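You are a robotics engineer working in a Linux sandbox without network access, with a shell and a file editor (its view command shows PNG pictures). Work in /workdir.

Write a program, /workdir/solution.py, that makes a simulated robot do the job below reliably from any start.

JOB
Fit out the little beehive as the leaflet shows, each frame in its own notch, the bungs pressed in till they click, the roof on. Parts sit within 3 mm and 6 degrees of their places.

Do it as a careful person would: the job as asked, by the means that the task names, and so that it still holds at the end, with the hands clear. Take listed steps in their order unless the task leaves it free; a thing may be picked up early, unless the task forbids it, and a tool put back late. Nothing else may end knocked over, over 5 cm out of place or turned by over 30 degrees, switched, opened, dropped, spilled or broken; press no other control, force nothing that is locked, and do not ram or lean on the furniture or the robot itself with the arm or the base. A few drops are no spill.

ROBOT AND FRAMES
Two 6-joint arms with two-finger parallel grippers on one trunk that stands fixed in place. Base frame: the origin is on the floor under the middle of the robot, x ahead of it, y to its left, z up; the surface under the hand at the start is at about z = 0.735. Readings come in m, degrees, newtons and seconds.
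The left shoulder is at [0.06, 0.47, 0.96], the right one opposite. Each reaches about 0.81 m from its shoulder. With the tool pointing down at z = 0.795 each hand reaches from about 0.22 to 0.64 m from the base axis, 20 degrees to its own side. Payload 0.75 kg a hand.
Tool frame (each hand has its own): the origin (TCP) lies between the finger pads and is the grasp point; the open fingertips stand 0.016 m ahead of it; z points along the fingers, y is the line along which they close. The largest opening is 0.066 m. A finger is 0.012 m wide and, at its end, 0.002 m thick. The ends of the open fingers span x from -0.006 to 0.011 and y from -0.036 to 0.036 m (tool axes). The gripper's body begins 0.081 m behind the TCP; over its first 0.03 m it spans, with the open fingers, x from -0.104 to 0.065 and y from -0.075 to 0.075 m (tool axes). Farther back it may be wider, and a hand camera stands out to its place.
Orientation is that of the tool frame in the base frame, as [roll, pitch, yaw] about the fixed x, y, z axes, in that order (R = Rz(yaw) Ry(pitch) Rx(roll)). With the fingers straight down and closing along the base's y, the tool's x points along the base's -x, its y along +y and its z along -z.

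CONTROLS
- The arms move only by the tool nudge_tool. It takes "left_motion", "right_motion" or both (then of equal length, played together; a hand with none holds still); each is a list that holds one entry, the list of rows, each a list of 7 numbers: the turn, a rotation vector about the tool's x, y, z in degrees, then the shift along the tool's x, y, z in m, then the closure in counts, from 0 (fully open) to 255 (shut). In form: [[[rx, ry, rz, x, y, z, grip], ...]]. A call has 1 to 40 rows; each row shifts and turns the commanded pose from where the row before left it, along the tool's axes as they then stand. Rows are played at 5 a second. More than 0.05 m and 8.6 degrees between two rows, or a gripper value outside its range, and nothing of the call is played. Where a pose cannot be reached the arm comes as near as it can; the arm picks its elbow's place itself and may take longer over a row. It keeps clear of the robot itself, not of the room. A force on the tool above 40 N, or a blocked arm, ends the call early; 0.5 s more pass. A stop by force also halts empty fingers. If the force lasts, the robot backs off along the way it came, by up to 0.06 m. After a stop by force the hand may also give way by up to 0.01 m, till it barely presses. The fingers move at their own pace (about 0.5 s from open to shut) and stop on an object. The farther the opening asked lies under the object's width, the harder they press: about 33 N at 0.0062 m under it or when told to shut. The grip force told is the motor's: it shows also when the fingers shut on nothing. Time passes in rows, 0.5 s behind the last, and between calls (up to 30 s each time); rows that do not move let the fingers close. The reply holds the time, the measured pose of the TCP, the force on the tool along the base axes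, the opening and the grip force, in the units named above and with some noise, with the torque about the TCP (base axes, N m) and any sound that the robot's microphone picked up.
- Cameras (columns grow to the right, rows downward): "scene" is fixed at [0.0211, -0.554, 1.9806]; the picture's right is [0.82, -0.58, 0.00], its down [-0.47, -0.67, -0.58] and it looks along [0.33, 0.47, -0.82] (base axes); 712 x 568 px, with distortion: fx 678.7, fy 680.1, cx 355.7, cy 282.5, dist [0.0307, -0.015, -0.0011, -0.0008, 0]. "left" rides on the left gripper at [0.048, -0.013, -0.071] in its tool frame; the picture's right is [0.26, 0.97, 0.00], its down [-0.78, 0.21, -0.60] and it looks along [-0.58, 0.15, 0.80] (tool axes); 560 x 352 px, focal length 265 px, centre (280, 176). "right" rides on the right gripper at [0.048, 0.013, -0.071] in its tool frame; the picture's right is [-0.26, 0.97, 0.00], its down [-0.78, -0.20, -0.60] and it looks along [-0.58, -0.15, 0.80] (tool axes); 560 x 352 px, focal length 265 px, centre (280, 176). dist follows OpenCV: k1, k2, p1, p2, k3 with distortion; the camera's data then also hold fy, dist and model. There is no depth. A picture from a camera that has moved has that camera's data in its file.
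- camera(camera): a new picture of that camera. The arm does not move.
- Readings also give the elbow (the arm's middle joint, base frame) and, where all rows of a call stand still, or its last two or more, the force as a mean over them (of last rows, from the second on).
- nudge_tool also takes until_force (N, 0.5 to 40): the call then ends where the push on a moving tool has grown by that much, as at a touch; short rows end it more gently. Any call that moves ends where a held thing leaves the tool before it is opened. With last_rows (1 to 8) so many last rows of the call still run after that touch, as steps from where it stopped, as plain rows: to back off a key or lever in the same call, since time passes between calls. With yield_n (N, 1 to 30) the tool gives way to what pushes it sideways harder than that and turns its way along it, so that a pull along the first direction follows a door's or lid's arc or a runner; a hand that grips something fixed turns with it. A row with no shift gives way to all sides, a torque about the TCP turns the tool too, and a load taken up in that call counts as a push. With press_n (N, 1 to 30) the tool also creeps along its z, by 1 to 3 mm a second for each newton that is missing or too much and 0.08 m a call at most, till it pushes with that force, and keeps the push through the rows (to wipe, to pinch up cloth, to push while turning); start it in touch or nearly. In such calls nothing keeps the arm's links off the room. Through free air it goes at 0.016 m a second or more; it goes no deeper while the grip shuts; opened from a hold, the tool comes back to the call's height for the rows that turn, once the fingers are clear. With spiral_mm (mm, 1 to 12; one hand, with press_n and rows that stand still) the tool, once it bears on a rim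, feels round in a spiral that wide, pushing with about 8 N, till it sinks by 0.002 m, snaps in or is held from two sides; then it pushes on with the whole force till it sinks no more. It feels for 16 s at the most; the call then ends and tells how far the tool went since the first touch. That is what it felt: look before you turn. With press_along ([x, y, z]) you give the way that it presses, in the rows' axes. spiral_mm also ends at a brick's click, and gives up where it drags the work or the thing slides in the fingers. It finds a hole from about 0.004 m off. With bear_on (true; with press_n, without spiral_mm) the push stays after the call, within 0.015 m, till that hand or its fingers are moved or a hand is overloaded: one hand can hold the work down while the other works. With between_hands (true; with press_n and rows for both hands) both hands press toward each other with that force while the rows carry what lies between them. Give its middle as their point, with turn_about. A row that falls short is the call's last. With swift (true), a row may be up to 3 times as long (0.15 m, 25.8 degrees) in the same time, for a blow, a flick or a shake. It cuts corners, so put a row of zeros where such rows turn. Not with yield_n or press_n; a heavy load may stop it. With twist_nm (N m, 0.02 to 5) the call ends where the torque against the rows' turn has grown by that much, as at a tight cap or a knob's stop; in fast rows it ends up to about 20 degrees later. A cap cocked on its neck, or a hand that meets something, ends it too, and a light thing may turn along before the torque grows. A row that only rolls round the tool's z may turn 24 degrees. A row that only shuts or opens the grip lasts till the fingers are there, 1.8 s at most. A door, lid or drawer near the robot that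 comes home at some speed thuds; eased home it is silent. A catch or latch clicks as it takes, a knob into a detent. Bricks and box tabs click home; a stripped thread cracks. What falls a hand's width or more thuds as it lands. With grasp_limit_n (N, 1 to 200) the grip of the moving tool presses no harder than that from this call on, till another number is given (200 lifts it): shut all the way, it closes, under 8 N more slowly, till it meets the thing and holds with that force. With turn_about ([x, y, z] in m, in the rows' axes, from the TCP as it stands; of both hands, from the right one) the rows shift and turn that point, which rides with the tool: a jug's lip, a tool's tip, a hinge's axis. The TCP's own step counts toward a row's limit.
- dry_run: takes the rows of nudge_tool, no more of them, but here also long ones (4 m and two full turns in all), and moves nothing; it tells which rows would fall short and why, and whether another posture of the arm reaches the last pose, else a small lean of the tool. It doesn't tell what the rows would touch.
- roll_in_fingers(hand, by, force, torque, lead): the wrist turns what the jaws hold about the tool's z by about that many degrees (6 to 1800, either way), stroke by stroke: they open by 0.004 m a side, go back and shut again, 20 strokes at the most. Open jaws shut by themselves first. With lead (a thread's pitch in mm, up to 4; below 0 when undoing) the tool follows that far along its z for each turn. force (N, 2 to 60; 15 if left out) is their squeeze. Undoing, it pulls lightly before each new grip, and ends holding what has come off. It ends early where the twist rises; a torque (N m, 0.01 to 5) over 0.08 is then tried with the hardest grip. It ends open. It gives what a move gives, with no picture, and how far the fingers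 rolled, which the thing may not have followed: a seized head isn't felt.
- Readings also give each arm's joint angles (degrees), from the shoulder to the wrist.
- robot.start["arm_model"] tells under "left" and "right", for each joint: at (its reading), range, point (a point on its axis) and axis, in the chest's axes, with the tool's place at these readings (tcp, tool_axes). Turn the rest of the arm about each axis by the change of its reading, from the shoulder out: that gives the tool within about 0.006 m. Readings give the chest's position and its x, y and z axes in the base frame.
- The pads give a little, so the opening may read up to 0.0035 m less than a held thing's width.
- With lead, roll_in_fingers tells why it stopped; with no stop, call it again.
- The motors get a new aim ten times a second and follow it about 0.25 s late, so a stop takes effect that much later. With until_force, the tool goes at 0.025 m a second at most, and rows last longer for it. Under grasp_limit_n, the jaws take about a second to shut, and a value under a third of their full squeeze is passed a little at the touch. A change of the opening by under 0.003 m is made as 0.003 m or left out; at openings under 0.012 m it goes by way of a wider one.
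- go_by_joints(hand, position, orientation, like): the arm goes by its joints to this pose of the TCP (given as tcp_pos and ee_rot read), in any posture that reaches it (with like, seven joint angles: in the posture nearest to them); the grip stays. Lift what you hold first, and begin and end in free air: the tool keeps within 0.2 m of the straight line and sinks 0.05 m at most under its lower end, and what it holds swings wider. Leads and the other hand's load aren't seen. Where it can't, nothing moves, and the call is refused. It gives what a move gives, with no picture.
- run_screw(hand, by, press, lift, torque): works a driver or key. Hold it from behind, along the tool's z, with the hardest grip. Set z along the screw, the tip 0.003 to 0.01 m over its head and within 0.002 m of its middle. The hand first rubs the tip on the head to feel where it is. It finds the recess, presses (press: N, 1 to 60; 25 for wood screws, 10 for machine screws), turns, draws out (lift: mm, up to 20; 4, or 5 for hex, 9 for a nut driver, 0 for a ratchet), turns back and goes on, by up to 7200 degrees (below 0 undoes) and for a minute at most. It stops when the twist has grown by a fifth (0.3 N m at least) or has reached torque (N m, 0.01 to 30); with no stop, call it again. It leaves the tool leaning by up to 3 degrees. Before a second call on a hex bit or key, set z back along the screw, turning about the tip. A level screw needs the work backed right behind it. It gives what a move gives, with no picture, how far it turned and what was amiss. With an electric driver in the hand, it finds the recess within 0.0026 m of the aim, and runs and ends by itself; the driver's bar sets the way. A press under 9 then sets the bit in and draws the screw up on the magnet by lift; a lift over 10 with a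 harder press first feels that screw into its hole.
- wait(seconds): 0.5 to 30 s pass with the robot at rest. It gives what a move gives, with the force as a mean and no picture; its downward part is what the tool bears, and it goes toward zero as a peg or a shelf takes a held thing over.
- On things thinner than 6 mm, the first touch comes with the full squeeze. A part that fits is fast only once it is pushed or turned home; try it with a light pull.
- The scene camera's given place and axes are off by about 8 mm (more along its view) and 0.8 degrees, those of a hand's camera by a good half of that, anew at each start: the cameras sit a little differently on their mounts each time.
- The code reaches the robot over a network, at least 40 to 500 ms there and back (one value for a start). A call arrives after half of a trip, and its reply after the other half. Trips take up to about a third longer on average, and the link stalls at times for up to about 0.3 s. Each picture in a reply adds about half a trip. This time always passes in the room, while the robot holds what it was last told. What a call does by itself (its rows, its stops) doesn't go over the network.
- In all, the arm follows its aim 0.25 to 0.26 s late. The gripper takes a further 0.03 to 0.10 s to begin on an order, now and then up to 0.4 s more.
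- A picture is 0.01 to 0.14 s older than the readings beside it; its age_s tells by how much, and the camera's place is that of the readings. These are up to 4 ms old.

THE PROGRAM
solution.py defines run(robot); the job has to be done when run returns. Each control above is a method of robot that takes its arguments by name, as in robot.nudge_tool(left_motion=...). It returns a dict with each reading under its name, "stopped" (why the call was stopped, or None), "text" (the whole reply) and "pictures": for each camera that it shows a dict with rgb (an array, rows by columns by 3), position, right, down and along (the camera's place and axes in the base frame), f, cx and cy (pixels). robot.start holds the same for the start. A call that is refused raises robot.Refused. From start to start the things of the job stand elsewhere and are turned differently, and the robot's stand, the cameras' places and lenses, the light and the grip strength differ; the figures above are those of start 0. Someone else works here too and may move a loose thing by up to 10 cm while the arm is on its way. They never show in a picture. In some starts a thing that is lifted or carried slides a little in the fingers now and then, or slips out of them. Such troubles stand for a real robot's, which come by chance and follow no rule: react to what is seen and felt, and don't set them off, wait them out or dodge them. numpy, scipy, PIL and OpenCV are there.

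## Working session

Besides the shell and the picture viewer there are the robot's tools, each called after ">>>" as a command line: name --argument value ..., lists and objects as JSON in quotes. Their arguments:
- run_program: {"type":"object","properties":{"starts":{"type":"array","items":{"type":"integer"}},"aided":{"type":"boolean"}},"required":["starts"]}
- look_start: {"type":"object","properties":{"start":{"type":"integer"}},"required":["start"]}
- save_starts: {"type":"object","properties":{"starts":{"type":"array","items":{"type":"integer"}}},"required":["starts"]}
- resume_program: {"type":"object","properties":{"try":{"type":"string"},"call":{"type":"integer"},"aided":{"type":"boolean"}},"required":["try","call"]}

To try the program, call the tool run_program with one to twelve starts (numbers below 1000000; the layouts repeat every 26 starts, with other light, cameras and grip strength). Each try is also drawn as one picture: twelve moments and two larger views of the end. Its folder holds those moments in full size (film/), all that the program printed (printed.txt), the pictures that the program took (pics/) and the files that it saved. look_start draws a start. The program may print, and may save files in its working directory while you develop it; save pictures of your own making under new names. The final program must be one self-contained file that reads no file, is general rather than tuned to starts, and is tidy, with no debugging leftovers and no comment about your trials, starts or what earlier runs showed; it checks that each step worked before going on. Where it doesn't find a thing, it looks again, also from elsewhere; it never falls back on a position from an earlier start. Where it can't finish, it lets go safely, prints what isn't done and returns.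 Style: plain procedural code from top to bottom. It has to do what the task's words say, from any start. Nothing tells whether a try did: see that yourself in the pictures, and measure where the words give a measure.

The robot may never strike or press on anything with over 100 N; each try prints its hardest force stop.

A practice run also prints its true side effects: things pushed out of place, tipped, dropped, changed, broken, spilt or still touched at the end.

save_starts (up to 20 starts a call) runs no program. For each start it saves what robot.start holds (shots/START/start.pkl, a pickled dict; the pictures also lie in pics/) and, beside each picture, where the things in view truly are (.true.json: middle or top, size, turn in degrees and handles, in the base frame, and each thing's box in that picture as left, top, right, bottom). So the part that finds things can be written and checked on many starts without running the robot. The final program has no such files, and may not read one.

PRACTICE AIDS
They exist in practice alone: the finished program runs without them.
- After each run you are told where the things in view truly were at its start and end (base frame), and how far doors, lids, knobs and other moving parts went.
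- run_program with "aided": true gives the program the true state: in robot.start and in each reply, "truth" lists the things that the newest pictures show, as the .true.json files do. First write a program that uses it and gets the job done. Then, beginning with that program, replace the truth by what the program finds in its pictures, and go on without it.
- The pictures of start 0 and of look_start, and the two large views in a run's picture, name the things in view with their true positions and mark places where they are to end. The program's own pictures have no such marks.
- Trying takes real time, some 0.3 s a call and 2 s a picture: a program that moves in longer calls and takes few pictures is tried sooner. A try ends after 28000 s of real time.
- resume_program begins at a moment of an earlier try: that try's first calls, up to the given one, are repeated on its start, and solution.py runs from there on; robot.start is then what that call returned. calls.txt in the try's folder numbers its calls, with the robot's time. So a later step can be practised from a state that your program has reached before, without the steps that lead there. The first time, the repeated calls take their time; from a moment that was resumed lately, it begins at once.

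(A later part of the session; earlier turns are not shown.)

View /workdir/runs/048_start131/film.png

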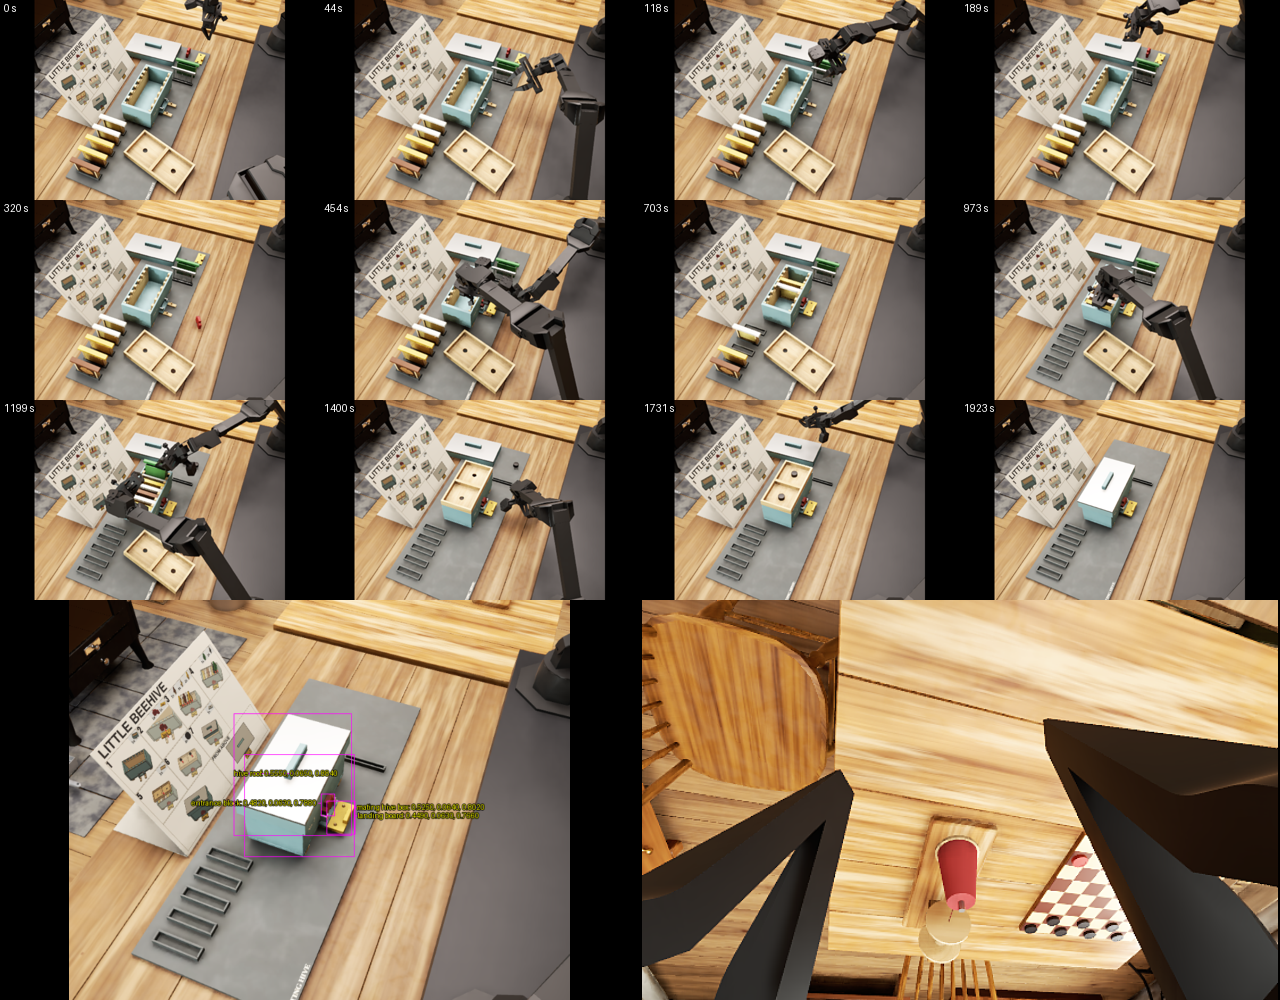

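```bash
cd /workdir; sed -n 1,700p solution.py
```

```text
"""Fits out the little beehive with two arms, guided by the cameras.

Every thing of the kit is a set of convex solids whose edges are fitted to the pictures. The hive
serves to calibrate both arms; then each part is found, gripped, measured in the fingers, put in
its place and checked there. Lengths are in m, those of the solids in mm, angles in degrees.
"""
import itertools

import cv2
import numpy as np
from scipy.optimize import linear_sum_assignment, lsq_linear
from scipy.spatial import ConvexHull, KDTree
from scipy.spatial.transform import Rotation

random = np.random.default_rng(1)
X, Y, Z = np.eye(3)


# ---------------------------------------------------------------- poses

def turn(axis, degrees):
    """Rotation matrices about axis 0, 1 or 2."""
    angle = np.radians(degrees)
    i, j = (axis + 1) % 3, (axis + 2) % 3
    R = np.zeros(np.shape(angle) + (3, 3))
    R[..., axis, axis] = 1
    R[..., i, i] = R[..., j, j] = np.cos(angle)
    R[..., j, i], R[..., i, j] = np.sin(angle), -np.sin(angle)
    return R


def pose(R=np.eye(3), p=(0, 0, 0)):
    T = np.zeros(np.broadcast_shapes(R.shape[:-2], np.shape(p)[:-1]) + (4, 4))
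    T[..., :3, :3], T[..., :3, 3], T[..., 3, 3] = R, p, 1
    return T


def shift(p):
    return pose(p=p)


def inverse(T):
    R = np.swapaxes(T[..., :3, :3], -1, -2)
    return pose(R, -(R @ T[..., :3, 3:])[..., 0])


def apply(T, points):
    return np.asarray(points) @ np.swapaxes(T[..., :3, :3], -1, -2) + T[..., None, :3, 3]


def as_pose(step):
    """The pose of a step: a shift and a rotation vector in radians."""
    return pose(Rotation.from_rotvec(step[..., 3:]).as_matrix(), step[..., :3])


def as_step(T):
    return np.concatenate([T[..., :3, 3], Rotation.from_matrix(T[..., :3, :3]).as_rotvec()], -1)


def adjoint(T):
    """Carries a small step in the frame T over into the frame that T is given in."""
    R = T[:3, :3]
    return np.block([[R, np.cross(T[:3, 3], R.T).T], [0 * R, R]])


def spread(mm, degrees):
    """Standard deviations of a step."""
    return np.r_[np.broadcast_to(mm, 3) / 1000, np.radians(np.broadcast_to(degrees, 3))]


def covariance(mm, degrees, frame=np.eye(4)):
    """Covariance of a step whose deviations are given in another frame."""
    root = adjoint(frame) * spread(mm, degrees)
    return root @ root.T


def between(start, end, count):
    """Poses along the straight way from start to end, the start left out."""
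    return start @ as_pose(np.linspace(0, 1, count + 1)[1:, None] * as_step(inverse(start) @ end))


def apart(A, B):
    """Distance and angle between two poses."""
    step = as_step(inverse(A) @ B)
    return np.linalg.norm(step[..., :3], axis=-1), np.degrees(np.linalg.norm(step[..., 3:], axis=-1))


# ---------------------------------------------------------------- shapes of the kit

def box(x0, x1, y0, y1, z0, z1):
    return np.array([[x, y, z] for x in (x0, x1) for y in (y0, y1) for z in (z0, z1)], float)


def bevelled(x0, x1, y0, y1, z0, z1, by):
    return np.vstack([box(x0, x1, y0, y1, z0, z1 - by), box(x0 + by, x1 - by, y0 + by, y1 - by, z0, z1)])


def rounded(x0, x1, y0, y1, z0, z1, by):
    return np.vstack([box(x0, x1, y0 + by, y1 - by, z0 + by, z1 - by), box(x0 + by, x1 - by, y0, y1, z0 + by, z1 - by),
                      box(x0 + by, x1 - by, y0 + by, y1 - by, z0, z1)])


def ring(x, y, z, radius, count=24):
    angle = np.arange(count) * 2 * np.pi / count
    return np.c_[x + radius * np.cos(angle), y + radius * np.sin(angle), np.full(count, z)]


def turned(x, y, profile, count=24):
    return np.vstack([ring(x, y, z, radius, count) for z, radius in profile])


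def mirrored(axis, *solids):
    flip = 1 - 2 * np.eye(3)[axis]
    return list(solids) + [(stuff, corners * flip) for stuff, corners in solids]


NOTCHES = [(97, 19.1), (63, 19.1), (29, 19.1), (-5, 19.1), (-39, 19.1), (-66, 11.1), (-95, 15.1)]


def hive_solids():
    """The hive: x leads from its entrance to its back, z up from its feet."""
    solids = [('teal', box(-66, 66, -127, 127, 13.6, 23.4)), ('teal', rounded(-85, -60, -40.2, 40.2, 12, 21.8, 2)),
              ('black', box(-66.3, -66, -20, 20, 21.8, 33.8))]
    solids += mirrored(0, ('teal', box(59.9, 66, -114.9, 114.9, 23.4, 116.1)),
                       ('wood', box(49.8, 59.9, -114.9, 114.9, 23.4, 98.9)))
    solids += mirrored(1, ('teal', box(-66, 66, 114.9, 127, 23.4, 116.1)),
                       ('metal', box(-81.6, -66, 25.8, 31, 21.8, 39.8)),
                       ('metal', box(-81.6, -79.1, 18, 25.8, 21.8, 39.8)),
                       ('wood', rounded(-124.2, -60, 19.9, 36.2, 2, 11.8, 2)),
                       ('peg', turned(-101, 28, [(11.8, 2.9), (23.8, 2.9), (24.9, 2)], 12)),
                       *mirrored(0, ('wood', box(48, 62.5, 100.5, 116.8, 0, 13.6))))
    edges = [114.9] + [y + side * width / 2 for y, width in NOTCHES for side in (1, -1)] + [-114.9]
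    for high, low in zip(edges[::2], edges[1::2]):
        crest = box(49.8, 59.9, low + (low > -114), high - (high < 114), 115, 117)
        solids += mirrored(0, ('wood', np.vstack([box(49.8, 59.9, low, high, 98.9, 115), crest])))
    return solids


def frame_solids(bar, comb):
    return [(bar, box(-59, 59, -9, 9, 71, 82)), ('comb', box(-39, 39, -comb, comb, 7, 71)),
            ('wood', box(-39, 39, -8, 8, 0, 7))] + mirrored(0, ('wood', box(39, 45.5, -8, 8, 0, 71)))


def holder_solids(x, y, height):
    return (mirrored(1, ('holder', box(-x, x, y - 3.3, y, 0, height)))
            + mirrored(0, ('holder', box(x - 3.3, x, 3.3 - y, y - 3.3, 0, height))))


def finger_solids(width):
    """The fingers in the tool's frame: a wedge, a bulge and a base each."""
    wedge = np.array([[8, 0.36, 16.2], [-1.55, 0.1, 15.6], [8, 1.85, 16.2], [-1.55, 1.6, 15.6],
                      [21, 7, -47], [-27.5, 7.2, -57], [21, 28.8, -47], [-27.5, 33, -57]])
    bulge = turned(14.5, -51.4, [(7.8, 12.9), (25, 12.9)], 16)[:, [0, 2, 1]]
    aside = Y * width * 500
    return mirrored(1, ('wedge', wedge + aside), ('bulge', bulge + aside), ('base', box(-25, 24, 8, 25, -68, -54) + aside))


HAND_BODY = [('rail', box(-27, 30, -75, 75, -111, -81)), ('motor', box(-30, 30, -25, 25, -215, -111)),
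             ('bracket', box(-65, -30, -14, 14, -135, -112)), ('camera', box(30, 65, -25, 25, -90, -62)),
             ('block', apply(pose(turn(1, 25), [-82.5, 0, -104.6]), box(-22, 22, -22, 22, -30, 0)))]
SOLIDS = {
    'hive': hive_solids(),
    'block': [('red', box(-6, 6, -25, 25, 8, 30)), ('red', bevelled(-6, 6, -13, 13, 30, 44, 1))]
    + mirrored(1, ('red', box(-6, 6, 6, 25, 0, 8))),
    'landing': [('yellow', box(-19.5, 19.5, -40, 40, 0, 7.6)), ('yellow', bevelled(-19.5, -9.5, -18, 18, 7.6, 19.6, 1))],
    'honey': frame_solids('yellow', 8),
    'brood': frame_solids('brown', 8),
    'foundation': frame_solids('white', 1.5),
    'excluder': [('metal', box(-59, 59, -5, 5, 76.5, 87)), ('metal', box(-42.3, 42.3, -3, 3, 0, 8))]
    + mirrored(0, ('metal', box(42.3, 48.2, -3, 3, 0, 76.5))),
    'feeder': [('green', box(-59, 59, -7, 7, 73.3, 84))] + mirrored(1, ('green', box(-47, 47, 14, 17.1, 0, 72.8)))
    + mirrored(0, ('green', box(44, 47, -14, 14, 0, 72.8))) + [('green', box(-44, 44, -14, 14, 0, 3.2))],
    'crown': [('wood', box(-66, 66, -127, 127, 3.9, 10.6)), ('wood', box(-57.6, 57.6, -7, 7, 10.6, 27.8))]
    + mirrored(0, ('wood', box(57.6, 66, -127, 127, 10.6, 30)))
    + mirrored(1, ('wood', box(-57.6, 57.6, 118.4, 127, 10.6, 30)), ('wood', box(-47.5, 47.5, 94, 113, 0, 3.9))),
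    'bung': [('black', turned(0, 0, [(7, 14), (20.8, 14), (22, 12.8)])), ('cork', turned(0, 0, [(0, 7.5), (1.5, 9), (7, 9)]))],
    'roof': [('teal', bevelled(-8, 8, -45, 45, 38.8, 58.7, 1.5)), ('tin', box(-75.8, 75.8, -136.8, 136.8, 32.7, 38.8)),
             ('teal', box(-75, 75, -136, 136, 0, 32.7))],
    'frame holder': holder_solids(50, 12.8, 12),
    'excluder holder': holder_solids(51.6, 6.6, 10),
    'board': [('grey', box(-175, 155, -440, 440, -9, 0))],
    'table': [('wood', box(-2000, 2000, -2000, 2000, -500, -9))],
    'stand': [('black', box(-500, 180, -650, 650, 0, 840))] + mirrored(1, ('black', box(-20, 140, 390, 550, 840, 1010))),
    'leaflet': [('paper', box(0, 150, -235, 235, 0, 305))],
    'clutter': [('any', box(-400, 300, -700, 700, 0, 95))],
}
HOLES = {'landing': [ring(4, y, 7.6, 3.55, 16) for y in (-28, 28)], 'crown': [ring(0, y, 10.6, 9.4) for y in (-69.5, 69.5)]}


def build_model(solids, holes=(), gap=2.0):
    """Points along those edges of the solids that can show, and the solids' bounding planes."""
    planes, edges = [], [(a, b, Z, Z, -1) for hole in holes for a, b in zip(hole, np.roll(hole, 1, 0))]
    for number, (_, corners) in enumerate(solids):
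        hull = ConvexHull(corners)
        faces = hull.equations
        planes.append(faces[np.unique(faces.round(4) + 0.0, axis=0, return_index=True)[1]])
        for face, neighbours in enumerate(hull.neighbors):
            for corner, other in enumerate(neighbours):
                if other > face and faces[face, :3] @ faces[other, :3] < 0.9999:
                    ends = corners[np.delete(hull.simplices[face], corner)]
                    edges.append((*ends, faces[face, :3], faces[other, :3], number))
    start, end, first, second, solid = map(np.array, zip(*edges))
    length = np.linalg.norm(end - start, axis=1)
    count = np.maximum(1, np.round(length / gap)).astype(int)
    edge = np.repeat(np.arange(len(edges)), count)
    points = start[edge] + (end - start)[edge] * np.concatenate([(np.arange(n) + 0.5) / n for n in count])[:, None]
    first, second, solid = first[edge], second[edge], solid[edge]
    most = max(map(len, planes))
    planes = np.array([np.resize(faces, (most, 4)) for faces in planes])

    # An edge is gone where a solid of the same stuff continues one of its faces, or where it is buried.
    ways = np.array([first - second, second - first, first + second])
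    inside = np.array([(planes[..., :3] @ (points + 0.2 * way).T + planes[..., 3:]).max(1) < 0 for way in ways])
    inside &= np.arange(len(solids))[:, None] != solid
    beside = np.where(inside.any(1), inside.argmax(1), -1)
    filled = (beside >= 0).sum(0)
    stuff = np.array([name for name, _ in solids] + ['hole'])
    keep = (solid < 0) | (filled % 2 == 0) | ((filled == 1) & (stuff[beside[:2].max(0)] != stuff[solid]))
    outward = ways[np.where(beside[2] < 0, 2, np.where(beside[0] < 0, 0, 1)), np.arange(len(points))]
    samples = dict(points=points / 1000, along=((end - start) / count[:, None])[edge] / 1000, outward=outward / 4000,
                   first=first, second=second, stuff=stuff[solid], convex=(filled == 0) & (solid >= 0),
                   smooth=(solid >= 0) & ((first * second).sum(1) > 0.85))
    boxes = np.array([[corners.min(0), corners.max(0)] for _, corners in solids]) / 1000
    return dict({key: value[keep] for key, value in samples.items()}, planes=planes * [1, 1, 1, 0.001], boxes=boxes,
                outline=box(*np.c_[boxes[:, 0].min(0), boxes[:, 1].max(0)].ravel()))


def surface_points(solids, gap):
    """The solids' corners, and points on their faces about gap apart."""
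    points = []
    for _, corners in solids:
        triangles = corners[ConvexHull(corners).simplices]
        count = int(2 * np.ptp(corners, axis=0).max() / gap) + 1
        shares = np.array([(i, j, count - i - j) for i in range(count + 1) for j in range(count + 1 - i)]) / count
        dense = np.vstack([corners, *(shares @ triangles)])
        points += [corners[::len(corners) // 12 + 1], dense[np.unique(np.round(dense / gap), axis=0, return_index=True)[1]]]
    return np.unique(np.vstack(points), axis=0) / 1000


MODELS = {kind: build_model(solids, HOLES.get(kind, ()), 2.0 if kind not in ('table', 'stand', 'clutter') else 200)
          for kind, solids in SOLIDS.items()}


# ---------------------------------------------------------------- fitting shapes to pictures

def project(picture, points):
    """Pixels of points that are given in the camera's frame."""
    depth = np.maximum(points[..., 2], 1e-3)
    x, y = points[..., 0] / depth, points[..., 1] / depth
    if picture.get('dist') is not None:
        k1, k2, p1, p2 = picture['dist'][:4]
        r = np.minimum(x * x + y * y, 1)
        radial = 1 + k1 * r + k2 * r * r
        x, y = x * radial + 2 * p1 * x * y + p2 * (r + 2 * x * x), y * radial + p1 * (r + 2 * y * y) + 2 * p2 * x * y
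    return np.stack([picture['f'] * x + picture['cx'], (picture.get('fy') or picture['f']) * y + picture['cy']], -1) - 0.5


def eye_of(picture):
    return inverse(picture['view'])[:3, 3]


def pixel_values(image, pixels, outside):
    column, row = np.moveaxis(np.round(pixels).astype(int), -1, 0)
    height, width = image.shape[:2]
    values = image[np.clip(row, 0, height - 1), np.clip(column, 0, width - 1)]
    values[(column < 2) | (column > width - 3) | (row < 2) | (row > height - 3)] = outside
    return values


def develop(shot):
    """A picture of the robot with what the fitting needs; 'view' takes points into the camera's frame."""
    axes = Rotation.from_matrix(np.array([shot['right'], shot['down'], shot['along']], float).T).as_matrix()
    return dict(shot, view=inverse(pose(axes, shot['position'])), hidden=np.zeros(shot['rgb'].shape[:2], bool),
                light=cv2.GaussianBlur(shot['rgb'].astype(np.float32) + 30, (0, 0), 0.7),
                hsv=cv2.cvtColor(cv2.GaussianBlur(shot['rgb'].astype(np.float32), (0, 0), 1), cv2.COLOR_RGB2HSV))


def mask_of(picture, solids, T):
    """The pixels that solids at the pose T cover."""
    mask = np.zeros(picture['rgb'].shape[:2], np.uint8)
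    for _, corners in solids:
        local = apply(picture['view'] @ T, corners / 1000)
        if local[:, 2].max() > 0.01:
            cv2.fillConvexPoly(mask, cv2.convexHull(np.clip(project(picture, local), -9000, 9000).round().astype(np.int32)), 1)
    return cv2.dilate(mask, np.ones((5, 5), np.uint8)) > 0


def free_share(model, eye, points):
    """How much of each line of sight from eye to the points is free of the model's solids."""
    if len(points) > 3000:
        return np.concatenate([free_share(model, eye, half) for half in np.array_split(points, 2)])
    planes = model['planes'].astype(np.float32)
    height = (planes[..., :3] @ eye.astype(np.float32) + planes[..., 3])[..., None]
    rise = planes[..., :3] @ (points - eye).T.astype(np.float32)
    crossing = -height / np.where(rise == 0, np.float32(1e-12), rise)
    entry = np.where(rise < 0, crossing, 0).max(1)
    return np.where(entry < np.where(rise >= 0, crossing, 1).min(1), entry, 1).min(0)


def unscreened(eye, points, screens):
    """Which of the points can be seen from eye past the screens (model, pose)."""
    seen = np.ones(len(points), bool)
    for model, T in screens:
        seen[seen] = free_share(model, apply(inverse(T), [eye])[0], apply(inverse(T), points[seen])) == 1
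    return seen


def shown(picture, model, T, screens=(), in_view=True):
    """Edge points of the model at the pose T that the camera can see, about three pixels apart."""
< truncated lines 310-388 >
...np.uint8)
    return picture['edges', blur]


def rough_scores(picture, model, poses, index, blur):
    """How well these edge points lie on the picture's edges, for many poses."""
    maps, scores = edge_maps(picture, blur), []
    index = index[::len(index) // 90 + 1]
    for first in range(0, len(poses), 4000):
        local = (picture['view'] @ poses[first:first + 4000]).astype(np.float32)
        pixels = project(picture, apply(local, model['points'][index].astype(np.float32)))
        tangent = project(picture, apply(local, (model['points'] + model['along'])[index].astype(np.float32))) - pixels
        direction = np.round(np.arctan2(tangent[..., 0], -tangent[..., 1]) * (12 / np.pi)).astype(int) % 12
        column, row = (np.clip(pixels[..., k] + 0.5, 0, maps.shape[1 - k] - 1).astype(int) for k in (0, 1))
        scores.append(maps[row, column, direction].sum(1) / 250 / max(len(index), 1))
    return np.concatenate(scores)


def merit(fit):
    return (fit['score'] - 0.3) * fit['count'] - fit['strain'] / 2


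def search(views, expected, doubt, tries=3000, keep=5):
    """Like refine, but it first tries many poses that the covariance allows."""
    poses = expected @ as_pose(random.normal(size=(tries, 6)) @ np.linalg.cholesky(doubt).T)
    scores = sum(rough_scores(picture, model, poses, shown(picture, model, expected, screens), 4)
                 for picture, model, screens in views)
    starts = [expected, *poses[np.argsort(-scores)[:keep]]]
    return max((refine(views, start, expected, doubt, (10, 8, 5, 3, 2, 2)) for start in starts), key=merit)


# ---------------------------------------------------------------- the arms

HANDS = ('left', 'right')
OTHER = {'left': 'right', 'right': 'left'}
SIDE = {'left': -1, 'right': 1}
UPPER_ARM, FOREARM, TOOL = np.array([0.06, 0, 0.2999]), 0.3, 0.19973
STRAIGHT = np.degrees(np.arctan2(UPPER_ARM[0], UPPER_ARM[2]))
LOWEST, HIGHEST = np.array([-175, -104, 15, -175, 8, -175]), np.array([175, 70, 178, 175, 126, 175])
STIFFNESS = np.array([200, 265, 227, 57, 60, 10])
LOADS = {'roof': 2.3, 'crown board': 1.4}
OPEN = 0.066
arms, sounds = {}, []


def shoulder(hand):
    return np.array([0.06, -0.47 * SIDE[hand], 0.96])


def linkage(hand, q):
    """Elbow, wrist and tool pose that an arm without faults has at the joint angles q."""
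    q = np.moveaxis(q, -1, 0)
    upper = turn(2, SIDE[hand] * q[0]) @ turn(1, q[1])
    lower = upper @ turn(1, q[2])
    elbow = shoulder(hand) + upper @ UPPER_ARM
    wrist = elbow + FOREARM * lower[..., 2]
    R = lower @ turn(2, SIDE[hand] * q[3]) @ turn(1, q[4]) @ turn(2, SIDE[hand] * q[5])
    return elbow, wrist, pose(R, wrist + TOOL * R[..., 2])


def tool_pose(hand, q=None):
    """Where the tool truly is when the joints read q, or as they read now."""
    arm = arms[hand]
    return arm['base'] @ linkage(hand, (arm['q'] if q is None else q) + arm['offsets'])[2] @ arm['flange']


def joints_for(hand, T):
    """Joint readings that bring the tool truly to the poses T; a straight elbow means out of reach."""
    arm = arms[hand]
    T = inverse(arm['base']) @ T @ inverse(arm['flange'])
    x, y, z = np.moveaxis(T[..., :3, 3] - TOOL * T[..., :3, 2] - shoulder(hand), -1, 0)
    upper, square = np.linalg.norm(UPPER_ARM), x * x + y * y + z * z
    bend = np.arccos(np.clip((square - upper ** 2 - FOREARM ** 2) / (2 * upper * FOREARM), -1, 1))
    lift = np.arctan2(np.hypot(x, y), z) - np.arctan2(FOREARM * np.sin(bend), upper + FOREARM * np.cos(bend))
    waist = np.arctan2(y, x)
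    M = np.swapaxes(turn(2, np.degrees(waist)) @ turn(1, np.degrees(lift + bend)), -1, -2) @ T[..., :3, :3]
    q = np.degrees(np.stack([waist, lift, bend, np.arctan2(M[..., 1, 2], M[..., 0, 2]), np.arccos(np.clip(M[..., 2, 2], -1, 1)),
                             np.arctan2(M[..., 2, 1], -M[..., 2, 0])], -1))
    return q * [SIDE[hand], 1, 1, SIDE[hand], 1, SIDE[hand]] + [0, -STRAIGHT, STRAIGHT, 0, 0, 0] - arm['offsets']


def joint_room(q):
    """Degrees left to the nearest limit of a joint."""
    return np.minimum(q - LOWEST, HIGHEST - q).min(-1)


def derivative(function, values, size=0.01):
    """Steps in its own frame that the pose function(values) makes for a change of each value."""
    back = inverse(function(values))
    return np.array([as_step(back @ function(values + size * unit)) for unit in np.eye(len(values))]).T / size


def note_pose(hand, read):
    """Sharpens the coarse joint readings with the finer reading of the tool's pose."""
    arm, noise = arms[hand], spread(0.1, 0.05)
    jacobian = derivative(lambda q: linkage(hand, q)[2], arm['q']) / noise[:, None]
    miss = as_step(inverse(linkage(hand, arm['q'])[2]) @ read) / noise
    arm['q'] = arm['q'] + np.linalg.solve(jacobian.T @ jacobian + np.eye(6) / 0.06 ** 2, jacobian.T @ miss)


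def read_pose(hand, reply):
    return pose(Rotation.from_euler('xyz', reply[hand + '_ee_rot'], degrees=True).as_matrix(), reply[hand + '_tcp_pos'])


def note_readings(reply):
    sounds.append(str(reply.get('heard')))
    for hand, arm in arms.items():
        arm['q'], arm['width'] = np.delete(reply[hand + '_joint angles'], 2), reply[hand + '_grip_width']
        arm['force'] = np.array(reply[hand + '_wrist_force'])
        note_pose(hand, read_pose(hand, reply))
    return reply


def lever_of(hand, q):
    T = linkage(hand, q)[2]
    return np.hypot(*(T[:3, 3] - 0.12 * T[:3, 2] - shoulder(hand))[:2])


def lag(hand, q, way):
    """How far the soft joints rest from their command after moving this way (1, -1, or 0 for the middle)."""
    lever, load = lever_of(hand, q), LOADS.get(arms[hand]['held'], 0)
    forward = np.array([-0.1, 1.3 * lever - 0.45, -0.2, -0.15, -0.05, -0.15])
    backward = np.array([0.1, (5.4 + 0.4 * load) * lever - 0.05, 0.75 + 0.1 * load, 0.15, 0.35, 0.15])
    return (forward + backward + way * (forward - backward)) / 2


def grip_counts(width):
    return int(round(255 * (1 - np.clip(width / OPEN, 0, 1))))


def send(robot, hand, commands):
    """Leads the arm's command through these joint angles, a row each, or more where a row would be too long."""
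    arm, rows, reached = arms[hand], [], []
    for command in commands:
        start = reached[-1] if reached else arm['command']
        length, angle = apart(linkage(hand, start)[2], linkage(hand, command)[2])
        count = int(max(length / 0.04, angle / 7, np.abs(command - start).max() / 9)) + 1
        way = np.linspace(start, command, count + 1)
        poses = linkage(hand, way)[2]
        steps = as_step(inverse(poses[:-1]) @ poses[1:])
        rows += np.c_[np.degrees(steps[:, 3:]), steps[:, :3], np.full(count, grip_counts(arm['grip']))].tolist()
        reached += list(way[1:])
    for first in range(0, len(rows), 40):
        reply = note_readings(robot.nudge_tool(**{hand + '_motion': [rows[first:first + 40]]}))
        arm['command'] = reached[:first + 40][-1]
        if reply['stopped']:
            arm['command'] = arm['q'] - lag(hand, arm['q'], 0)
            return False
    return True


def follow(robot, hand, path, touching=False):
    """Moves the joints along a path, taking up their play wherever one of them turns back."""
    arm = arms[hand]
    before = last = arm['q']
    behind, way, commands = before - arm['command'], np.zeros(6), []
    for q in path:
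        way = np.where(np.abs(q - last) > 0.02, np.sign(q - last), way)
        needed = np.where(way != 0, lag(hand, q, way), np.clip(behind, lag(hand, q, 1), lag(hand, q, -1)))
        if np.abs(needed - behind).max() > 0.6:
            commands.append(last - behind - 0.9 * (needed - behind))
        commands.append(q - needed)
        last, behind = q, needed
    done = send(robot, hand, commands)
    if done and not touching:
        behind = arm['q'] - arm['command']
        possible = np.clip(behind, lag(hand, arm['q'], 1), lag(hand, arm['q'], -1))
        moved = (way != 0) & (np.ptp(np.vstack([before, *path[:-1], arm['q']]), axis=0) > 0.1)
        arm['command'] = arm['command'] + 0.8 * (behind - np.where(moved, lag(hand, arm['q'], way), possible))
    return done


def eased(start, end, hand):
    """Joint angles from start to end, slow at both ends."""
    length, angle = apart(tool_pose(hand, start), tool_pose(hand, end))
    count = int(max(length / 0.028, angle / 5, np.abs(end - start).max() / 5.5)) + 2
    return start + (end - start) * (1 - np.cos(np.linspace(0, np.pi, count + 1)[1:, None])) / 2


def straight(hand, start, end, pace):
    """Joint angles that take the tool straight from one pose to another near by."""
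    length, angle = apart(start, end)
    return np.clip(joints_for(hand, between(start, end, int(max(length / pace, angle / 3)) + 1)), LOWEST, HIGHEST)


def set_grip(robot, hand, width):
    arms[hand]['grip'] = width
    send(robot, hand, [arms[hand]['command']])


def start_arms(robot):
    for hand in HANDS:
        camera = inverse(develop(robot.start['pictures'][hand])['view'] @ read_pose(hand, robot.start))
        arms[hand] = dict(base=np.eye(4), offsets=np.zeros(6), flange=np.eye(4), given_camera=camera, camera=camera,
                          grip=OPEN, held=None)
    note_readings(robot.start)
    for hand, arm in arms.items():
        arm['command'] = arm['q'] - lag(hand, arm['q'], 0)


# ---------------------------------------------------------------- keeping clear of the room

things = {}
FINGER_POINTS = np.vstack([surface_points(finger_solids(0)[:1], 7), surface_points(finger_solids(0)[1:3], 16)])
BODY_POINTS = surface_points(HAND_BODY, 22)


class Trouble(Exception):
    """A step that did not work out."""


def put_thing(name, kind, T):
    things[name] = dict(things.get(name, {}), kind=kind, pose=T)


def model_of(name):
    return MODELS[things[name]['kind']]


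def standing(*but):
    """The things whose place is known and that no hand holds."""
    held = [arm['held'] for arm in arms.values()]
    return [name for name, thing in things.items() if thing['pose'] is not None and name not in held and name not in but]


def hand_points(width):
    """Points on the hand, and the room to leave around each."""
    finger = FINGER_POINTS + Y * width / 2
    points = np.vstack([finger, finger * [1, -1, 1], BODY_POINTS])
    return points, np.clip(-0.06 * points[:, 2], 0, 0.005)


def distance_to(model, points, far):
    """How far points in the model's frame lie outside the boxes round its solids, up to far."""
    boxes, points = model['boxes'].astype(np.float32), points.astype(np.float32)
    distance = np.maximum(boxes[:, 0].min(0) - points, points - boxes[:, 1].max(0)).max(-1)
    x, y, z = points[distance < far].T.copy()
    least = np.full(len(x), far, np.float32)
    for (x0, y0, z0), (x1, y1, z1) in boxes:
        least = np.minimum(least, np.maximum.reduce([x0 - x, x - x1, y0 - y, y - y1, z0 - z, z - z1]))
    distance[distance < far] = least
    return np.minimum(distance, far)


def room_around(points, pad, but=(), far=0.05):
    """For sets of points (sets, points, 3): the least distance of each set to the standing things, up to far."""
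    room = np.full(len(points), far)
    low, high = points.min(1), points.max(1)
    for name in standing(*but):
        model, T = model_of(name), things[name]['pose']
        corners = apply(T, model['outline'])
        near = np.maximum(corners.min(0) - high, low - corners.max(0)).max(1) < far + np.max(pad)
        if near.any():
            distance = distance_to(model, apply(inverse(T), points[near]), far + np.max(pad)) - pad
            room[near] = np.minimum(room[near], distance.min(1))
    return room


def arm_points(hand, q, width=None):
    """Points on the forearm and on the hand, as it is or else empty and opened so far, with the room to leave around each."""
    arm = arms[hand]
    points, pad = hand_points(arm['grip'] if width is None else width)
    if arm['held'] and width is None:
        carried = apply(things[arm['held']]['in tool'], model_of(arm['held'])['points'][::5])
        points, pad = np.vstack([points, carried]), np.r_[pad, np.zeros(len(carried))]
    elbow, wrist, _ = linkage(hand, q + arm['offsets'])
    forearm = apply(arm['base'], elbow[:, None] + np.linspace(0, 1, 8)[:, None] * (wrist - elbow)[:, None])
    return np.concatenate([apply(tool_pose(hand, q), points), forearm], 1), np.r_[pad, np.full(8, 0.045)]


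def arm_gap(points, pad, other, other_pad):
    """For each set of one arm's points: the least distance to any of the other arm's."""
    gap, nearest = KDTree(other.reshape(-1, 3)).query(points[:, ::-3], distance_upper_bound=0.15)
    return (gap - other_pad[nearest % len(other_pad)] - pad[::-3]).min(1)


def clearance(hand, q, width=None, coming=()):
    """For each of many sets of joint angles: the least distance to the room and to the other arm, also at its coming angles."""
    own, other = arm_points(hand, q, width), arm_points(OTHER[hand], np.array([arms[OTHER[hand]]['q'], *coming]))
    return np.minimum(room_around(*own), arm_gap(*own, *other) - 0.03)


def raised(hand, q, height, inward=0.0):
    """Joint angles with the hand so much higher, and drawn in so far or as far as that height takes."""
    T = shift(Z * height) @ tool_pose(hand, q)
    out = T[:3, 3] - TOOL * T[:3, 2] - apply(arms[hand]['base'], [shoulder(hand)])[0]
    radius = np.hypot(*out[:2])
    T[:2, 3] += out[:2] / radius * min(-inward, np.sqrt(max(0.58 ** 2 - out[2] ** 2, 0.01)) - radius)
    higher = joints_for(hand, T)
    if joint_room(higher) < 0 or np.abs(higher - q)[3:].max() > 60:
        higher[3:] = q[3:]
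    return np.clip(higher, LOWEST, HIGHEST)


def way_grade(hand, stations):
    """How well a way keeps clear of everything, from 0 (too close) to 3; near its ends it may come as close as they are."""
    q = np.vstack([stations[0], *(eased(a, b, hand) for a, b in zip(stations, stations[1:]))])
    q = np.vstack([np.stack([q[:-1], (q[:-1] + q[1:]) / 2], 1).reshape(-1, 6), q[-1]])
    gone = np.r_[0, np.cumsum(np.linalg.norm(np.diff(tool_pose(hand, q)[:, :3, 3], axis=0), axis=1))]
    room = clearance(hand, q)
    return sum((room + 0.002 > np.minimum(np.minimum(room[0] + slope * gone, room[-1] + slope * (gone[-1] - gone)), margin)).all()
               for margin, slope in ((0.008, 0.1), (0.025, 0.1), (0.025, 0.3)))


def ways_to(hand, goal):
    """Ways to try, each as a list of stations: the direct one, ever higher ones, and then detours."""
    start = arms[hand]['q']
    for ups in sorted(itertools.product((0, 0.04, 0.09, 0.15, 0.22), repeat=2), key=sum):
        yield [start, *(raised(hand, q, up) for q, up in zip((start, goal), ups) if up), goal]
    for scale in np.linspace(0, 1.3, 90):
        first, last = (raised(hand, q, *random.uniform([0.02, 0], [0.2, 0.08])) for q in (start, goal))
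        middle = (first + last) / 2 + scale * random.normal([0, -15, 10, 0, 0, 0], [12, 10, 15, 25, 20, 25])
        yield [start, first, np.clip(middle, LOWEST, HIGHEST), last, goal]
```

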